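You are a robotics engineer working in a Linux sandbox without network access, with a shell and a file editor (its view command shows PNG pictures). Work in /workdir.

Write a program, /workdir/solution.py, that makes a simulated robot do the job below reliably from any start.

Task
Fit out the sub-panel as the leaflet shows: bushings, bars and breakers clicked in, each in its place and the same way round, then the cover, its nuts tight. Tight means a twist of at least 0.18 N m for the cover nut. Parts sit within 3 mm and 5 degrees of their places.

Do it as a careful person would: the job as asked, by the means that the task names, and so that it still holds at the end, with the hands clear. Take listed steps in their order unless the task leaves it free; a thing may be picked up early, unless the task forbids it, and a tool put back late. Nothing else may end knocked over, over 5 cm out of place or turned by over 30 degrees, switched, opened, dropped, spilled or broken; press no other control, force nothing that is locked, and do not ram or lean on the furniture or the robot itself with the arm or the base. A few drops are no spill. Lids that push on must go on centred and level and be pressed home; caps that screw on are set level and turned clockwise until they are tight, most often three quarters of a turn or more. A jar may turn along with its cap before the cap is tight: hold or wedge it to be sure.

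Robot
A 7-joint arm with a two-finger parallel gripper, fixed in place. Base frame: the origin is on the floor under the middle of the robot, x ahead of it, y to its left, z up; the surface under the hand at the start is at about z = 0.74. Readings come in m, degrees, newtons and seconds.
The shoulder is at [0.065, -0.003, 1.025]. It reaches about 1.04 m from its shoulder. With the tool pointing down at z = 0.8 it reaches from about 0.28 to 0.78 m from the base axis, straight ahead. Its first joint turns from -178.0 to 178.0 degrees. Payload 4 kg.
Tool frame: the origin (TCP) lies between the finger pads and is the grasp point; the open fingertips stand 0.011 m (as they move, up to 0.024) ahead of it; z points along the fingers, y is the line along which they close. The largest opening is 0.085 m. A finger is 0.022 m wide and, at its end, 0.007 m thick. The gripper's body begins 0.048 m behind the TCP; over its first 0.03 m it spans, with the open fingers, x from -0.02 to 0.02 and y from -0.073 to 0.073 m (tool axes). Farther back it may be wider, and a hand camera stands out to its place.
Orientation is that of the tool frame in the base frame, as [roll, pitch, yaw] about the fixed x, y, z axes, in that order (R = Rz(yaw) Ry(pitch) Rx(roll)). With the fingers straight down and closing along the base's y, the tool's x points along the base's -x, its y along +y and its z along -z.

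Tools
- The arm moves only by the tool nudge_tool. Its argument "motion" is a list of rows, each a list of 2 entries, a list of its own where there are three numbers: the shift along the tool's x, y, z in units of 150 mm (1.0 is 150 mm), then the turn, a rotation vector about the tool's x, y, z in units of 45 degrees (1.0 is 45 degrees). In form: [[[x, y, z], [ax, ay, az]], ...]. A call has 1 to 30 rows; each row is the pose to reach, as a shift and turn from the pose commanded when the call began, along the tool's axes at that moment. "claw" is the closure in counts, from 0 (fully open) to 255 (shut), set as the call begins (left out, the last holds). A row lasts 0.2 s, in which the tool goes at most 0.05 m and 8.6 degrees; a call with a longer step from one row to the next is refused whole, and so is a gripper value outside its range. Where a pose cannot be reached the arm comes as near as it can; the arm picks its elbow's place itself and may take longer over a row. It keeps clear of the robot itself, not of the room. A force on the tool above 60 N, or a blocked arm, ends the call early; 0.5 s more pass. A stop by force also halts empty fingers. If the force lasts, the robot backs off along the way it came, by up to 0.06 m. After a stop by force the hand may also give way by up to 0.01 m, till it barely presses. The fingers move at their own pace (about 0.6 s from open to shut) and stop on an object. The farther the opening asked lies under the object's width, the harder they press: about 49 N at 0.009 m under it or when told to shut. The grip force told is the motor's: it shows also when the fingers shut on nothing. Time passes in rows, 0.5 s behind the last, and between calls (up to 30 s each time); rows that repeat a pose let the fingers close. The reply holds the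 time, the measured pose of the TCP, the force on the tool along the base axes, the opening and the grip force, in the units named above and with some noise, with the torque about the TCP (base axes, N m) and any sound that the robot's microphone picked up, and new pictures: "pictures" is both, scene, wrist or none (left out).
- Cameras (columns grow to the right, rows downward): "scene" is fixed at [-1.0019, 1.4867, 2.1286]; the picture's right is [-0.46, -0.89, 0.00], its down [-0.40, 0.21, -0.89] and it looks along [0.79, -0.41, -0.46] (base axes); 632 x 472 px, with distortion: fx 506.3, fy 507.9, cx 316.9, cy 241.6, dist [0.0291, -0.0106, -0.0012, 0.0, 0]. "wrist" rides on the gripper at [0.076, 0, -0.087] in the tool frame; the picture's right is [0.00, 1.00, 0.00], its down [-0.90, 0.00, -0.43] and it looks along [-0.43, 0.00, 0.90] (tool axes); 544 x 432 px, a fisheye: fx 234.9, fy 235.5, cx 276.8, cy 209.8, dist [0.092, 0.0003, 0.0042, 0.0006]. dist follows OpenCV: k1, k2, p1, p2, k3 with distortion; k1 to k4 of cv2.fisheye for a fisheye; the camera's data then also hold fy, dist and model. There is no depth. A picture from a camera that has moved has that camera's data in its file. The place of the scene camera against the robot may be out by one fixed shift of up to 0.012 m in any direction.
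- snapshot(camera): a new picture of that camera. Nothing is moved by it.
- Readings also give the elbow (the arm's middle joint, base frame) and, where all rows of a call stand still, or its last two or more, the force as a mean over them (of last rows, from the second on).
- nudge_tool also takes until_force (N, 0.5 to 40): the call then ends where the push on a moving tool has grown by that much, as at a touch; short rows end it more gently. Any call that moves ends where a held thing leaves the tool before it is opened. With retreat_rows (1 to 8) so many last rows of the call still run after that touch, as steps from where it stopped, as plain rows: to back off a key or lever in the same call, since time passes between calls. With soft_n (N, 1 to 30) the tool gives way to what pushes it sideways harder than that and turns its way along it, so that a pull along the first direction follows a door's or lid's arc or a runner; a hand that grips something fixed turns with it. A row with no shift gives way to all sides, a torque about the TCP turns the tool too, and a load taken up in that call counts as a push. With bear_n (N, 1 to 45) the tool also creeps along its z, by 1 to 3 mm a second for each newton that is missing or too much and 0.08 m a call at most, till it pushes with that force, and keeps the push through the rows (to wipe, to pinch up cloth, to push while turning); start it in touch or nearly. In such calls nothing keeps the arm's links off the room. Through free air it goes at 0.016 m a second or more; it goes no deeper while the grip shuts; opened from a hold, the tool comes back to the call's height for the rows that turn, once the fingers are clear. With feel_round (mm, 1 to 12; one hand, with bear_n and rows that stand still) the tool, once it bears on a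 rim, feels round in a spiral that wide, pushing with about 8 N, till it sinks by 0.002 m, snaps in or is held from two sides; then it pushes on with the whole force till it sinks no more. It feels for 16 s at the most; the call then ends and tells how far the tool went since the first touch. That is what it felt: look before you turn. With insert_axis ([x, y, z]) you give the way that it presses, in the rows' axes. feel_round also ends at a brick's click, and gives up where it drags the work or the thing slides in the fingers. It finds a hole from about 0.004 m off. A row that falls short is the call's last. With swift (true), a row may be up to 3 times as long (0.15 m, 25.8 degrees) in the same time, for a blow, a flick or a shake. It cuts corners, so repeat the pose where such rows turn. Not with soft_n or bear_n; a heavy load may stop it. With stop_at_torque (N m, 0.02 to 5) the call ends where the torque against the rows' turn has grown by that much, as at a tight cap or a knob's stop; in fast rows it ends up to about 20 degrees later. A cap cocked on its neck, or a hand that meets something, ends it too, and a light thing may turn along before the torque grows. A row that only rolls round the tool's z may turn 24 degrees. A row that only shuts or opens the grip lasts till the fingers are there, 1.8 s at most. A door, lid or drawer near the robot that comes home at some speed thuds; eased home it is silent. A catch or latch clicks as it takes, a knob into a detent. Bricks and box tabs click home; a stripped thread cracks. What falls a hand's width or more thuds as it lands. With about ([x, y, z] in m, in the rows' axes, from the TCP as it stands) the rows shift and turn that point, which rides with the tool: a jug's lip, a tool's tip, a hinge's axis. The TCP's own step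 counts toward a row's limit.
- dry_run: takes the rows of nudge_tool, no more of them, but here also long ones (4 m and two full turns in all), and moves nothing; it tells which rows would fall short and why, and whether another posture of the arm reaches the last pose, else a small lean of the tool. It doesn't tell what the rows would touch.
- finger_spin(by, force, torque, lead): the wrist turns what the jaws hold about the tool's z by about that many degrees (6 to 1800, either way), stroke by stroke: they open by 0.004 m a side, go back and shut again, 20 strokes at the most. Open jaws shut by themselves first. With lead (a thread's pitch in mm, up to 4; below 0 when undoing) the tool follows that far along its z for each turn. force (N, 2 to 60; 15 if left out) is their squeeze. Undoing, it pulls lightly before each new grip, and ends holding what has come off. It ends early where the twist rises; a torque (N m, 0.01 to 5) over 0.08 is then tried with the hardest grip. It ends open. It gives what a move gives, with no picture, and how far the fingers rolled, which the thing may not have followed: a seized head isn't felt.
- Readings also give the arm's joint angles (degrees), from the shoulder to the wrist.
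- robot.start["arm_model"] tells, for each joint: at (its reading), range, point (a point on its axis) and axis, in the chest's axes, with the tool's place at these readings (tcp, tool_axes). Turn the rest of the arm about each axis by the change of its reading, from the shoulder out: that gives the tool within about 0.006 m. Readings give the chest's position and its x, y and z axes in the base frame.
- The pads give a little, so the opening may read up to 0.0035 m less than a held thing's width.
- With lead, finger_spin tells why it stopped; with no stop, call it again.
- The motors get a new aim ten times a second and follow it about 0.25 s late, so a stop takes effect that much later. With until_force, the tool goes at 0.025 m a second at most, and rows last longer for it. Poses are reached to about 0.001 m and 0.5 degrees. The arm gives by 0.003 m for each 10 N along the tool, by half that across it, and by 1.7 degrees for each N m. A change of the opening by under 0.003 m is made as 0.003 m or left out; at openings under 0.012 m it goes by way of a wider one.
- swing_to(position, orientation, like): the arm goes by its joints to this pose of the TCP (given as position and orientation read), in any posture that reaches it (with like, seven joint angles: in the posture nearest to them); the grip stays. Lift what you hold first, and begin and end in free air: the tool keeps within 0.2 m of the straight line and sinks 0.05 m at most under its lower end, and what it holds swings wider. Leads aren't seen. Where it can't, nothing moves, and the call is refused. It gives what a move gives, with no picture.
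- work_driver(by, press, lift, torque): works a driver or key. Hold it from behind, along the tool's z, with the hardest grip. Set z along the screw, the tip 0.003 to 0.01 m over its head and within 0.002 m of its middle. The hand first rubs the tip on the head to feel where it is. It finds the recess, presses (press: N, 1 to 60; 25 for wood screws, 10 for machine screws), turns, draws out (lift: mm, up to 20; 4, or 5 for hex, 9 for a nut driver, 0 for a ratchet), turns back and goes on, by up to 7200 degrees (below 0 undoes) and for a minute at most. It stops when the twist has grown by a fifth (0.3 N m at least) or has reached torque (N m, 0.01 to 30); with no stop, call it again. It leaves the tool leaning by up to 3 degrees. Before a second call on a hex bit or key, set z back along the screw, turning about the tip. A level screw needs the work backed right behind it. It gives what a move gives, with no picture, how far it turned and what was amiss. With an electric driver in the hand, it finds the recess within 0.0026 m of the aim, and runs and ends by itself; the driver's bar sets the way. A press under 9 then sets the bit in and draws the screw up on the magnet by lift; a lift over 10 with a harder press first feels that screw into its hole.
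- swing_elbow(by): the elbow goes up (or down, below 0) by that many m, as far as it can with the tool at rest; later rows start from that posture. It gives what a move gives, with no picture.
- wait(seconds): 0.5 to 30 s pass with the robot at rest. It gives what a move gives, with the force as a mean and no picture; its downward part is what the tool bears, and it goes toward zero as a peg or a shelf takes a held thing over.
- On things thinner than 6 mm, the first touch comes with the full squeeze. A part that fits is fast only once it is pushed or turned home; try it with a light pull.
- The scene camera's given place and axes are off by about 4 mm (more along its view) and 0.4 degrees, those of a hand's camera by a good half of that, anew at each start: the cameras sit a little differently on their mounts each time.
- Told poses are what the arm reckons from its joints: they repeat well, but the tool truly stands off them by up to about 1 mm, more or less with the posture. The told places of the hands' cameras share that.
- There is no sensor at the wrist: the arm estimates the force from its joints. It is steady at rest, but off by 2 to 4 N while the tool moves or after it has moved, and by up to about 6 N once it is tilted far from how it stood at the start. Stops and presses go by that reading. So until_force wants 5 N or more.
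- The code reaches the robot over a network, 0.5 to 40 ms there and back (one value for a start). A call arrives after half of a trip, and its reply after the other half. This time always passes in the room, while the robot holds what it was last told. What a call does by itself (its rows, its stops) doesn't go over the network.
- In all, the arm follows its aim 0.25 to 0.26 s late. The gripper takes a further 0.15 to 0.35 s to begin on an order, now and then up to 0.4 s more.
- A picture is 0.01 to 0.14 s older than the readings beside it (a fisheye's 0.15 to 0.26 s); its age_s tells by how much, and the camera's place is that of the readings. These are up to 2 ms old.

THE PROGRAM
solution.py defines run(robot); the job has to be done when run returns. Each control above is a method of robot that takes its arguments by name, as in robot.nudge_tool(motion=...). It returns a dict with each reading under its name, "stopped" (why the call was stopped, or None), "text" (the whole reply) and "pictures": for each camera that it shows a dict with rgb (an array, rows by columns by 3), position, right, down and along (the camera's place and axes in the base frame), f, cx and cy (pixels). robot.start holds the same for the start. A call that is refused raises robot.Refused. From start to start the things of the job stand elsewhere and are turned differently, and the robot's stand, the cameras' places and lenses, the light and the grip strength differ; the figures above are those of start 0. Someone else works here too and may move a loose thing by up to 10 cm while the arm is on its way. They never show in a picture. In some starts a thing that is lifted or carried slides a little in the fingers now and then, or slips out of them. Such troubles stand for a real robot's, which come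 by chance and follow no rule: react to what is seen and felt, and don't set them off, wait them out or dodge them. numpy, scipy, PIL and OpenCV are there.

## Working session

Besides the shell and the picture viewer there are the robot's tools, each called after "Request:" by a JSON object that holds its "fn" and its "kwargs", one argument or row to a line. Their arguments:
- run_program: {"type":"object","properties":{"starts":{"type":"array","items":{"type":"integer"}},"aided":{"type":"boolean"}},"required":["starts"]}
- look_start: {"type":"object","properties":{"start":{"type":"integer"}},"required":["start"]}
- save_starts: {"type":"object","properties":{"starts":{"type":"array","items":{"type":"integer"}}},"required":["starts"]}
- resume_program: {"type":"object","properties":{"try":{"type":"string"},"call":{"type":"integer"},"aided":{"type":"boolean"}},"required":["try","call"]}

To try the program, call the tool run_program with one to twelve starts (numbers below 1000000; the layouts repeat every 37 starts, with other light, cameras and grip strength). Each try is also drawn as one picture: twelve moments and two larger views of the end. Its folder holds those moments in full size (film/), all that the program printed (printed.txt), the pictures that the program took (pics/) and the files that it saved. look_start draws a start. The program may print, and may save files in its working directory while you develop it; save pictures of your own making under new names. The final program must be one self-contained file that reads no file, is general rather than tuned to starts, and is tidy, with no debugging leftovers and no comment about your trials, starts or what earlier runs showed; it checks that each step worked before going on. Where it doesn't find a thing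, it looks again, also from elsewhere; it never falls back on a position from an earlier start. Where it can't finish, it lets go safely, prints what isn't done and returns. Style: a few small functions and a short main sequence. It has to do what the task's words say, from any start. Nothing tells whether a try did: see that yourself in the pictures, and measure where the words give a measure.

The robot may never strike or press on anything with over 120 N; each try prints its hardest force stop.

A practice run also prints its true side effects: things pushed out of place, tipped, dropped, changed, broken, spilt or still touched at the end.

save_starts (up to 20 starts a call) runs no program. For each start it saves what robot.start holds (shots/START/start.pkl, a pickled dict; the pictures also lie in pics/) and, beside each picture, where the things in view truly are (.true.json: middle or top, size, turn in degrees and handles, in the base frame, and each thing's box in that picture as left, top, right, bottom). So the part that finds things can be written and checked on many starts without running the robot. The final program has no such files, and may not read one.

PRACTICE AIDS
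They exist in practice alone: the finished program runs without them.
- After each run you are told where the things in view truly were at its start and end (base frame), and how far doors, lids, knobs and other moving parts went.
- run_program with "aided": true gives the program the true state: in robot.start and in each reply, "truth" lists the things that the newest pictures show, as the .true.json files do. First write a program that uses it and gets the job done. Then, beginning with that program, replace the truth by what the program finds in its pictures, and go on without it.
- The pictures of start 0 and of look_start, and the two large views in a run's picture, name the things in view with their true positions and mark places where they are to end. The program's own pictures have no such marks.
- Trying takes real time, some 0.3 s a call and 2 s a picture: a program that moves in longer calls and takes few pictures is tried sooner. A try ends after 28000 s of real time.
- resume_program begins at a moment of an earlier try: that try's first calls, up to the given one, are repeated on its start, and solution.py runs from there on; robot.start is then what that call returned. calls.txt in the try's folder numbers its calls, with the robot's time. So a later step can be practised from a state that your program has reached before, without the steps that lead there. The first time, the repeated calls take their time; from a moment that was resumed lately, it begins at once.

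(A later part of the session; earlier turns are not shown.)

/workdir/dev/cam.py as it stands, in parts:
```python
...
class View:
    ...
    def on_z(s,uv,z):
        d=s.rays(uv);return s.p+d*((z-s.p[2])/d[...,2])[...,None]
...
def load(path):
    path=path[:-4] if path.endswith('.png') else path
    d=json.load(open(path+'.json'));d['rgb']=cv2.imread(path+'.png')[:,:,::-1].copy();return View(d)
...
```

View /workdir/tmp/a.png

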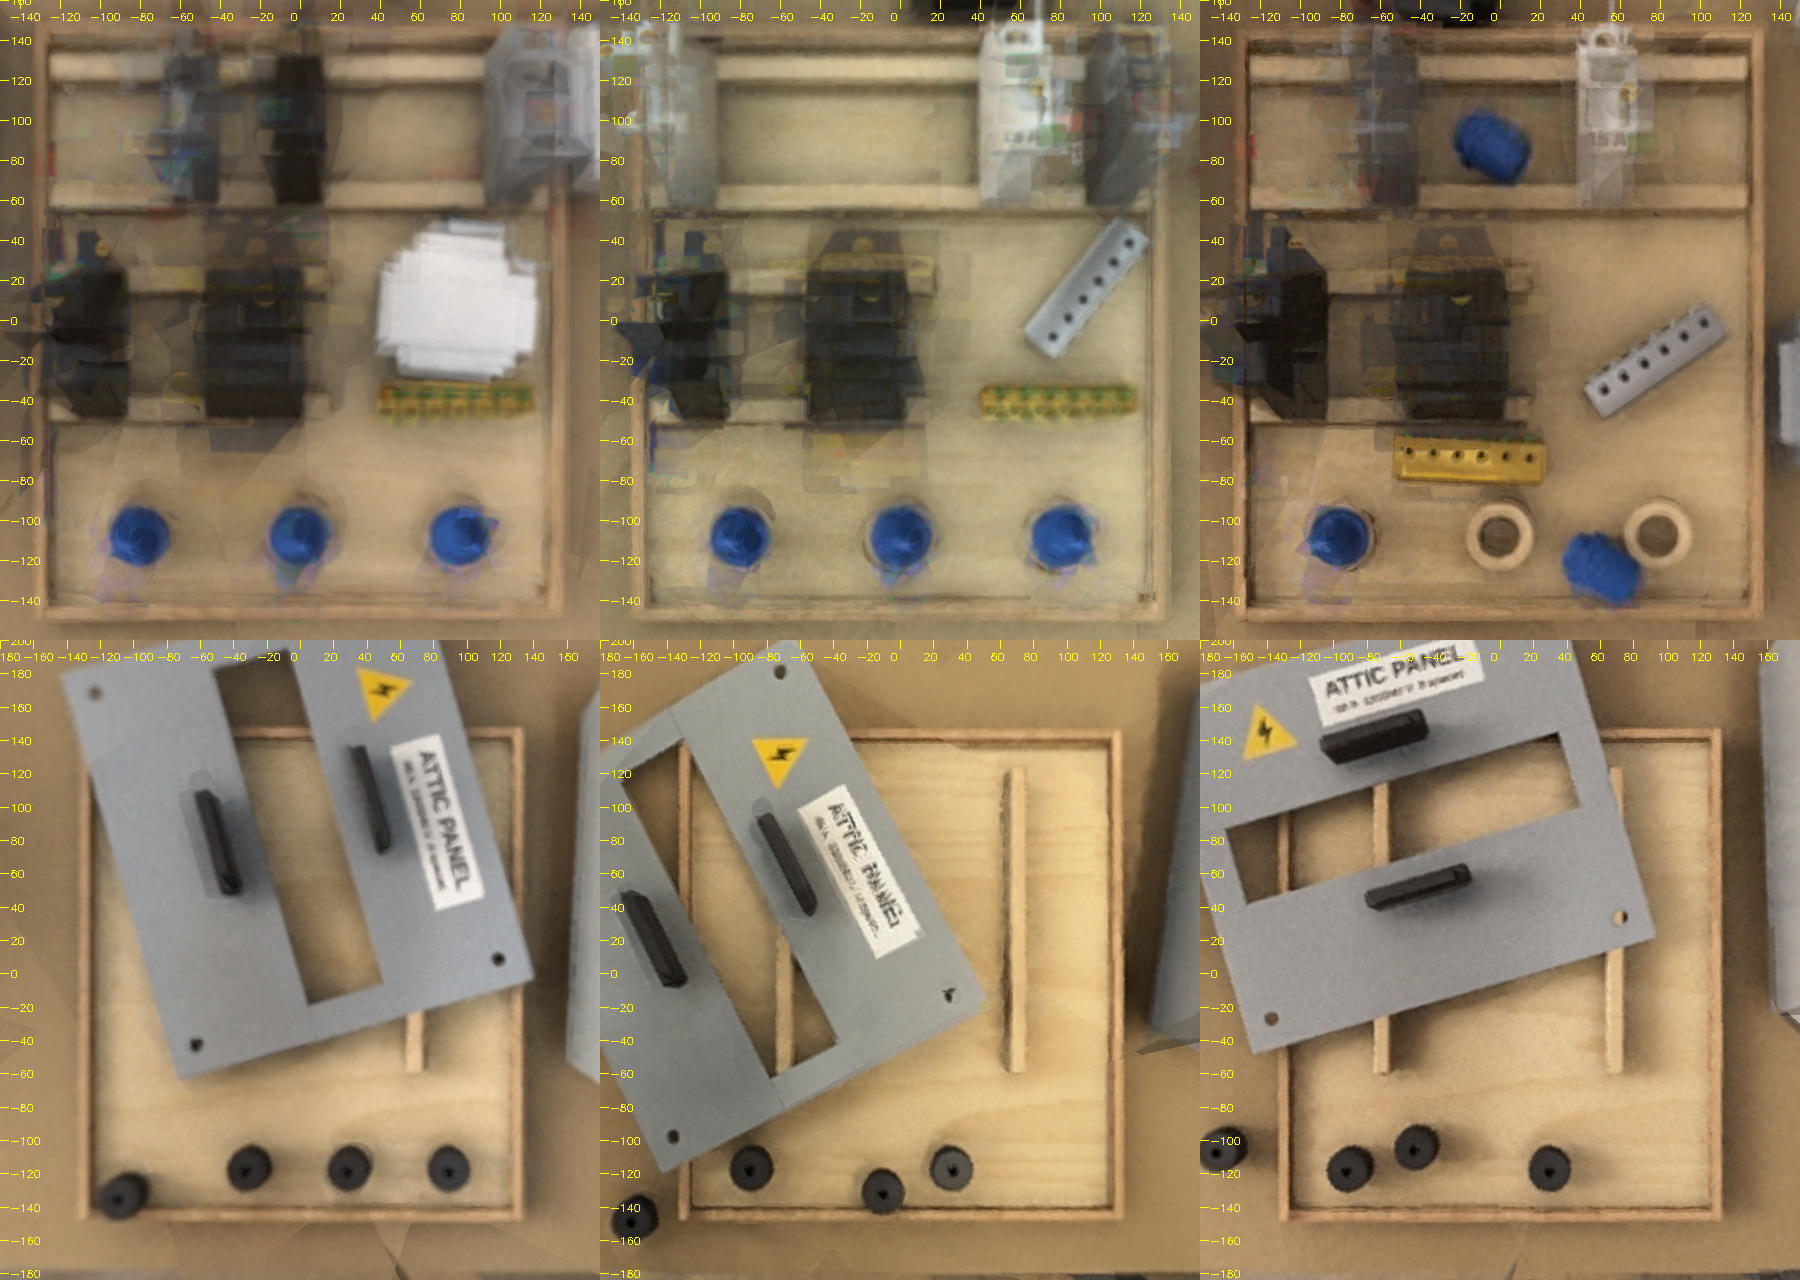

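```bash
mkdir -p /workdir/src; cd /workdir/src; cat > a_geom.py <<'E'
"""Fit out the sub-panel: bushings, bars, breakers, cover and cover nuts.

Every thing has a simple solid model. Its pose comes from fitting that model to pictures of the hand camera.
Grasps are planned against a height map of the bench; a part that lies on its side, or cannot be reached the
right way, is first set down on a free spot and taken anew. Lengths are metres and angles degrees; only the
drawings of the shapes are in millimetres. A pose is a 4 x 4 matrix.
"""
import functools
import itertools

import cv2
import numpy as np
from scipy.spatial.transform import Rotation

BENCH_Z = 0.74
SHOULDER = np.array([0.06, 0.0, 1.025])
X, Y, Z = np.eye(3)


class Trouble(Exception):
    """A step did not work."""


# ---------------------------------------------------------------- poses

def shift(x=0.0, y=0.0, z=0.0):
    pose = np.eye(4)
    pose[:3, 3] = x, y, z
    return pose


def turn(axis, degrees=1.0):
    pose = np.eye(4)
    pose[:3, :3] = Rotation.from_rotvec(np.multiply(axis, degrees), degrees=True).as_matrix()
    return pose


def inverse(pose):
    return np.linalg.inv(pose)


def carry(pose, points):
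    """Points of a frame (or of each of many frames) in the outer frame."""
    return points @ np.swapaxes(pose[..., :3, :3], -1, -2) + pose[..., None, :3, 3]


def rotation_of(pose):
    return Rotation.from_matrix(pose[..., :3, :3]).as_rotvec(degrees=True)


def norm(vectors):
    return np.linalg.norm(vectors, axis=-1)


def unit(vectors):
    return vectors / (norm(vectors)[..., None] + 1e-12)


def heading(degrees):
    return turn(Z, degrees)[:3, 0]


def gap(a, b):
    """Distance and angle between two poses."""
    return norm(a[:3, 3] - b[:3, 3]), norm(rotation_of(inverse(a) @ b))


def lean(pose):
    """Angle between a pose's z and the vertical."""
    return np.degrees(np.arccos(np.clip(pose[..., 2, 2], -1, 1)))


def lattice(*axes):
    return np.stack(np.meshgrid(*axes, indexing="ij"), -1).reshape(-1, len(axes))


def spread(low, high, step):
    return np.linspace(low, high, int(np.ceil((high - low) / step - 1e-6)) + 1)

E
cat > b_shapes.py <<'E'

# ---------------------------------------------------------------- shapes

# Mean and spread of each paint: log brightness, red minus green, green minus blue (see colour_features).
PAINTS = {
    "bench": ((0.00, 0.20, 0.28), (0.35, 0.04, 0.06)),
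    "wood": ((0.25, 0.18, 0.28), (0.35, 0.04, 0.06)),
    "black": ((-0.85, 0.00, 0.00), (0.35, 0.05, 0.06)),
    "grey": ((0.00, -0.03, -0.04), (0.35, 0.04, 0.06)),
    "white": ((0.45, 0.01, 0.02), (0.25, 0.04, 0.06)),
    "steel": ((0.10, 0.00, 0.00), (0.45, 0.04, 0.06)),
    "brass": ((0.00, 0.30, 0.70), (0.40, 0.10, 0.20)),
    "yellow": ((0.05, 0.30, 0.90), (0.35, 0.10, 0.25)),
    "copper": ((0.05, 0.45, 0.25), (0.50, 0.15, 0.10)),
    "blue": ((-0.35, -0.40, -0.70), (0.35, 0.12, 0.20)),
    "green": ((-0.35, -0.55, 0.45), (0.35, 0.20, 0.15)),
    "red": ((-0.40, 1.00, 0.00), (0.35, 0.35, 0.10)),
}
PAINT = {name: index for index, name in enumerate(PAINTS)}
PAINT_MEAN, PAINT_SPREAD = np.array(list(PAINTS.values()), np.float32).transpose(1, 0, 2)


def box(paint, x, y, z, axis=-1):
    """A block; each extent is a (low, high) pair or a half size."""
    return PAINT[paint], axis, [np.sort(e) if np.ndim(e) else (-e, e) for e in (x, y, z)]


def around(middle, half):
    return middle - half, middle + half


def rod(paint, x, y, radius, z):
    """A cylinder along z."""
    return box(paint, around(x, radius), around(y, radius), z, axis=2)


class Shape:
    """A solid made of blocks and cylinders."""

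    def __init__(self, *solids):
        self.paint = np.array([s[0] for s in solids])
        self.axis = np.array([s[1] for s in solids])
        self.low, self.high = np.array([s[2] for s in solids], float).transpose(2, 0, 1) / 1000
        self.middle, self.half = (self.low + self.high) / 2, (self.high - self.low) / 2
        self.radial = (self.axis[:, None] >= 0) & (self.axis[:, None] != np.arange(3))
        self.corners = lattice(*zip(self.low.min(0), self.high.max(0)))
        self.centre = self.corners.mean(0)
        self.radius = norm(self.corners[0] - self.centre)

    def cast(self, origins, rays):
        """For each ray: the distance to the solid that it meets (or inf), that solid (or -1) and its face."""
        rays = np.where(abs(rays) < 1e-6, 1e-6, rays).astype(np.float32)
        origins = np.broadcast_to(origins, rays.shape).astype(np.float32)
        depth, solid, face = np.full(len(rays), np.inf), np.full(len(rays), -1), np.zeros(len(rays), int)
        for index, (middle, half, radial) in enumerate(zip(self.middle, self.half, self.radial)):
            offset = middle.astype(np.float32) - origins
            mid, reach = offset / rays, half.astype(np.float32) / abs(rays)
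            enter, leave = mid - reach, mid + reach
            at = np.flatnonzero(np.maximum(np.maximum(enter[:, 0], enter[:, 1]), enter[:, 2])
                                <= np.minimum(np.minimum(leave[:, 0], leave[:, 1]), leave[:, 2]))
            enter, leave = enter[at], leave[at]
            if radial.any():
                ray, off = rays[at][:, radial], offset[at][:, radial]
                square = (ray * ray).sum(1)
                nearest = (ray * off).sum(1) / square
                inside = half[radial][0] ** 2 - ((off - ray * nearest[:, None]) ** 2).sum(1)
                chord = np.sign(inside) * np.sqrt(abs(inside) / square)
                enter[:, radial], leave[:, radial] = (nearest - chord)[:, None], (nearest + chord)[:, None]
            first = enter.max(1)
            hit = (first <= leave.min(1)) & (first > 0) & (first < depth[at])
            depth[at[hit]], solid[at[hit]], face[at[hit]] = first[hit], index, enter[hit].argmax(1)
        return depth, solid, face

    def distance(self, points):
        """Signed distance of points from the shape."""
        offset = abs(points[..., None, :] - self.middle)
        over = np.where(self.radial, norm(offset * self.radial)[..., None], offset) - self.half
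        outside = np.maximum(over, 0) * np.where(self.radial, np.sqrt(0.5), 1)
        return (norm(outside) + np.minimum(over.max(-1), 0)).min(-1)

    @functools.cache
    def skin(self, step):
        """Points all over the surface."""
        points = []
        for low, high, middle, half, radial in zip(self.low, self.high, self.middle, self.half, self.radial):
            offset = lattice(*[spread(a, b, step) for a, b in zip(low, high)]) - middle
            offset = offset[(abs(offset) > half - 1e-9).any(1)]
            if radial.any():
                offset[:, radial] = unit(offset[:, radial]) * abs(offset[:, radial]).max(1, keepdims=True)
            points.append(offset + middle)
        points = np.concatenate(points)
        return points[self.distance(points) > -1e-4]

    @functools.cache
    def creases(self):
        """Points on the edges, each with the edge's direction."""
        step, edges = max(0.002, self.radius / 40), []
        for middle, half, axis in zip(self.middle, self.half, self.axis):
            for k in range(3) if axis < 0 else [axis]:
                along, u, v = np.roll(np.eye(3), -k, 0)
                if axis < 0:
                    places = spread(-half[k], half[k], step)[1:-1]
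                    edges += [(middle + t * along + half * (a * u + b * v), along)
                              for t in places for a in (-1, 1) for b in (-1, 1)]
                else:
                    count = max(6, int(2 * np.pi * (half @ u) / step))
                    edges += [(middle + half * (end * along + np.cos(a) * u + np.sin(a) * v), np.cos(a) * v - np.sin(a) * u)
                              for a in np.arange(count) * 2 * np.pi / count for end in (-1, 1)]
        edges = np.array(edges)
        return edges[self.distance(edges[:, 0]) > -1e-4]

    def edges(self, eye):
        """The creases and, as seen from the eye, the outlines of the cylinders."""
        edges = []
        for middle, half, axis, radial in zip(self.middle, self.half, self.axis, self.radial):
            if axis >= 0 and half[axis] > 0.0015:
                along, toward = np.eye(3)[axis], (eye - middle) * radial
                facing = min(half[radial][0] / norm(toward), 1)
                side = np.cross(along, unit(toward)) * np.sqrt(1 - facing ** 2)
                edges += [(middle + t * along + half * (facing * unit(toward) + sign * side), along)
                          for t in spread(-half[axis], half[axis], 0.0015)[1:-1] for sign in (-1, 1)]
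        return np.concatenate([self.creases(), np.reshape(edges, (-1, 2, 3))])


def breaker(paint, toggle, poles=1, extra=()):
    half = 12.5 * poles - 0.4
    screws = [rod("brass", 25 * k - 12.5 * (poles - 1), 29, 4, (54, 55.5)) for k in range(poles)]
    holes = [box("black", around(25 * k - 12.5 * (poles - 1), 4), (37, 37.6), (37, 44)) for k in range(poles)]
    return Shape(box(paint, half, 37.5, (10, 54)), box(paint, half, 21, (54, 70)), box(paint, half - 2.5, 25, (0, 10)),
                 box(toggle, half - 5, (-7, -1), (70, 79)), box("white", 10, (-19.5, -11), (70, 70.1)),
                 *screws, *holes, *extra)


def bar(paint, screw):
    places = np.linspace(-30, 30, 6)
    return Shape(box(paint, 37.5, 6, (0, 17)), *[rod(screw, x, 0, 3, (17, 20)) for x in places],
                 *[box("black", around(x, 2), 6.1, around(11.5, 2), axis=1) for x in places])


def frame(paint, x, y, wall, z):
    """Four walls inside the given outline."""
    (left, right), (front, back) = x, y
    return [box(paint, x, (front, front + wall), z), box(paint, x, (back - wall, back), z),
            box(paint, (left, left + wall), y, z), box(paint, (right - wall, right), y, z)]


SLOT_X = 25.0 * np.arange(8) - 87.5
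SOCKET_X, SOCKET_Y = (-60, 0, 60), -77
HOLDER_X, HOLDER_Y = 48, 67
STUDS = [(x, y) for x in (-110, 110) for y in (-95, 95)]

SHAPES = {
    "can": Shape(
        box("grey", 125, 110, (0, 2)), *frame("grey", (-125, 125), (-110, 110), 2, (0, 68)),
        *[box("grey", around(x, 14), around(y, 14), (0, 68)) for x, y in STUDS],
        *[rod("steel", x, y, 3, (68, 83)) for x, y in STUDS],
        box("black", 104, (-46, 42), (0, 8)), box("black", 104, (-46, -25.5), (0, 18)), box("black", 104, (25.5, 42), (0, 18)),
        *[box("black", around(x, 2.3), 26, (0, 18)) for x in np.arange(-100, 101, 25)],
        *[box("copper", around(x, 5.5), 18, (8, 9)) for x in SLOT_X],
        *[rod("grey", x, SOCKET_Y, 15, (0, 19)) for x in SOCKET_X],
        *[rod("black", x, SOCKET_Y, 11, (19, 19.1)) for x in SOCKET_X],
        *[solid for paint, x in (("white", -HOLDER_X), ("green", HOLDER_X)) for solid in (
            box(paint, around(x, 41), around(HOLDER_Y, 9.5), (0, 30)),
            *frame(paint, around(x, 41), around(HOLDER_Y, 9.5), 3, (30, 38)))]),
    "cover": Shape(
        box("grey", 125, (23, 110), (0, 2)), box("grey", 125, (-110, -23), (0, 2)),
        box("grey", (-125, -102), 23, (0, 2)), box("grey", (102, 125), 23, (0, 2)),
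        box("black", 30, around(-45, 4), (2, 22)), box("black", 30, around(45, 4), (2, 22)),
        box("white", (-25, 75), (62, 92), (2, 2.1)), rod("yellow", -60, 68, 8, (2, 2.1)),
        *[rod("black", x, y, 4.2, (2, 2.1)) for x, y in STUDS]),
    "bushing": Shape(rod("blue", 0, 0, 12, (13, 34)), rod("blue", 0, 0, 14, (10, 13)), rod("blue", 0, 0, 10, (0, 10)),
                     rod("black", 0, 0, 7, (34, 34.1))),
    "ground bar": bar("brass", "green"),
    "neutral bar": bar("steel", "steel"),
    "double breaker": breaker("black", "yellow", poles=2),
    "lighting breaker": breaker("black", "blue"),
    "outlet breaker": breaker("grey", "red"),
    "arc fault breaker": breaker("white", "black", extra=[box("green", 6, (8, 17), (70, 72))]),
    "nut": Shape(rod("black", 0, 0, 12.7, (3, 15)), rod("black", 0, 0, 8, (0, 3))),
    "parts board": Shape(
        box("wood", 131, 146, (0, 6)), *frame("wood", (-131, 131), (-146, 146), 6, (0, 12)),
        *[box("wood", (-124, end), around(y, 6), (6, 17)) for y, end in ((126.5, 124), (63.5, 124), (19.5, 18), (-43.5, 18))],
        *[rod("wood", x, -108, 17, (6, 17)) for x in (-80, 0, 80)]),
    "cover board": Shape(
        box("wood", 133, 146, (0, 6)), *frame("wood", (-133, 133), (-146, 146), 6, (0, 12)),
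        *[box("wood", around(x, 5), (-58, 122), (6, 18)) for x in (-69, 69)]),
    "leaflet": Shape(box("white", 210, (0, 297), (-3, 0))),
}

E
cd ../dev; cat > t8.py <<'E'
from cam import *
import glob
for st in range(0,25,2):
    o=[]
    for f in sorted(glob.glob(f'../data/{st}/pics/*wrist.png'))[1::2]:
        v=load(f);I=cv2.GaussianBlur(v.rgb.astype(np.float32),(0,0),1.5)[:240:2,::2];g=np.mgrid[:240:2,:544:2]
        P=v.on_z(np.stack([g[1],g[0]],-1),.74);r=np.hypot(P[...,0],P[...,1])
        R,G,B=I.transpose(2,0,1);L=I.mean(-1)+10
        m=(r>.38)&(r<1.)&((R-B)/L>.25)&((R-G)/L<.4)&(R>G)&(L>50)&(R<250)
        o.append('%d/%.2f/%.2f'%(np.median(L[m]),np.median(((R-G)/L)[m]),np.median(((G-B)/L)[m])))
    print(st,*o)
E
python3 t8.py
```

```text
0 145/0.20/0.23 157/0.20/0.25 160/0.20/0.25 148/0.21/0.26 152/0.21/0.26 148/0.21/0.26 153/0.21/0.26 159/0.21/0.26 150/0.21/0.26 162/0.21/0.26
2 138/0.13/0.25 137/0.11/0.25 129/0.11/0.24 133/0.12/0.25 145/0.11/0.25 130/0.12/0.26 128/0.12/0.26 124/0.12/0.25 136/0.13/0.26 144/0.12/0.26
4 133/0.12/0.25 142/0.12/0.25 151/0.12/0.24 133/0.13/0.25 137/0.12/0.25 142/0.12/0.25 160/0.12/0.25 141/0.12/0.25 146/0.12/0.25 148/0.12/0.25
6 143/0.18/0.23 167/0.18/0.25 149/0.19/0.25 144/0.19/0.26 139/0.19/0.26 153/0.18/0.25 166/0.18/0.25 153/0.18/0.25 165/0.18/0.24 145/0.19/0.26
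8 107/0.20/0.26 139/0.22/0.32 145/0.22/0.33 127/0.22/0.32 137/0.22/0.33 144/0.22/0.31 152/0.21/0.32 143/0.22/0.33 128/0.21/0.31 151/0.22/0.33
10 148/0.18/0.26 127/0.16/0.24 136/0.16/0.24 120/0.17/0.25 136/0.17/0.24 122/0.18/0.26 137/0.17/0.25 144/0.17/0.25 146/0.17/0.26 135/0.17/0.25
12 132/0.16/0.23 151/0.17/0.26 149/0.18/0.27 119/0.19/0.27 136/0.18/0.27 147/0.17/0.26 150/0.17/0.26 140/0.17/0.27 153/0.16/0.25 140/0.19/0.28
14 142/0.22/0.24 123/0.22/0.26 114/0.22/0.26 109/0.23/0.27 118/0.22/0.27 128/0.22/0.27 118/0.22/0.26 127/0.22/0.27 139/0.22/0.26 104/0.23/0.27
16 150/0.13/0.24 130/0.12/0.23 138/0.11/0.22 118/0.13/0.23 128/0.12/0.22 134/0.13/0.24 128/0.12/0.22 130/0.12/0.23 146/0.12/0.24
18 125/0.13/0.24 147/0.12/0.23 150/0.11/0.22 137/0.13/0.23 145/0.11/0.23 148/0.13/0.23 148/0.12/0.23 148/0.12/0.23 157/0.12/0.24 151/0.11/0.23
20 137/0.24/0.25 131/0.24/0.30 152/0.23/0.28 128/0.24/0.29 135/0.23/0.28 126/0.24/0.29 143/0.23/0.29 133/0.24/0.29 130/0.24/0.29
22 122/0.19/0.22 128/0.19/0.25 123/0.17/0.23 121/0.19/0.24 120/0.18/0.23 111/0.20/0.25 128/0.18/0.23 118/0.18/0.24 130/0.19/0.25 123/0.19/0.24
24 109/0.20/0.24 148/0.21/0.30 159/0.20/0.30 131/0.21/0.30 140/0.21/0.30 126/0.21/0.30 139/0.21/0.30 147/0.21/0.30 132/0.20/0.29 134/0.21/0.31
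```

```bash
cd /workdir && ls && ls dev src tmp | head -100 && cat src/a_geom.py
```

```text
data
dev
pics
runs
shots
solution.py
src
start0
tmp
dev:
ba.py
base.py
cam.py
ex1.py
ex2.py
ex3.py
ex4.py
mont.py
sweep.py
t1.py
t2.py
t3.py
t4.py
t5.py
t6.py
t7.py
t8.py
truth.py

src:
a_geom.py
b_shapes.py

tmp:
a.png
m_s0.png
m_s1.png
m_w0.png
m_w1.png
sw.npz
v6.pkl
"""Fit out the sub-panel: bushings, bars, breakers, cover and cover nuts.

Every thing has a simple solid model. Its pose comes from fitting that model to pictures of the hand camera.
Grasps are planned against a height map of the bench; a part that lies on its side, or cannot be reached the
right way, is first set down on a free spot and taken anew. Lengths are metres and angles degrees; only the
drawings of the shapes are in millimetres. A pose is a 4 x 4 matrix.
"""
import functools
import itertools

import cv2
import numpy as np
from scipy.spatial.transform import Rotation

BENCH_Z = 0.74
SHOULDER = np.array([0.06, 0.0, 1.025])
X, Y, Z = np.eye(3)


class Trouble(Exception):
    """A step did not work."""


# ---------------------------------------------------------------- poses

def shift(x=0.0, y=0.0, z=0.0):
    pose = np.eye(4)
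    pose[:3, 3] = x, y, z
    return pose


def turn(axis, degrees=1.0):
    pose = np.eye(4)
    pose[:3, :3] = Rotation.from_rotvec(np.multiply(axis, degrees), degrees=True).as_matrix()
    return pose


def inverse(pose):
    return np.linalg.inv(pose)


def carry(pose, points):
    """Points of a frame (or of each of many frames) in the outer frame."""
    return points @ np.swapaxes(pose[..., :3, :3], -1, -2) + pose[..., None, :3, 3]


def rotation_of(pose):
    return Rotation.from_matrix(pose[..., :3, :3]).as_rotvec(degrees=True)


def norm(vectors):
    return np.linalg.norm(vectors, axis=-1)


def unit(vectors):
    return vectors / (norm(vectors)[..., None] + 1e-12)


def heading(degrees):
    return turn(Z, degrees)[:3, 0]


def gap(a, b):
    """Distance and angle between two poses."""
    return norm(a[:3, 3] - b[:3, 3]), norm(rotation_of(inverse(a) @ b))


def lean(pose):
    """Angle between a pose's z and the vertical."""
    return np.degrees(np.arccos(np.clip(pose[..., 2, 2], -1, 1)))


def lattice(*axes):
    return np.stack(np.meshgrid(*axes, indexing="ij"), -1).reshape(-1, len(axes))


def spread(low, high, step):
    return np.linspace(low, high, int(np.ceil((high - low) / step - 1e-6)) + 1)
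```

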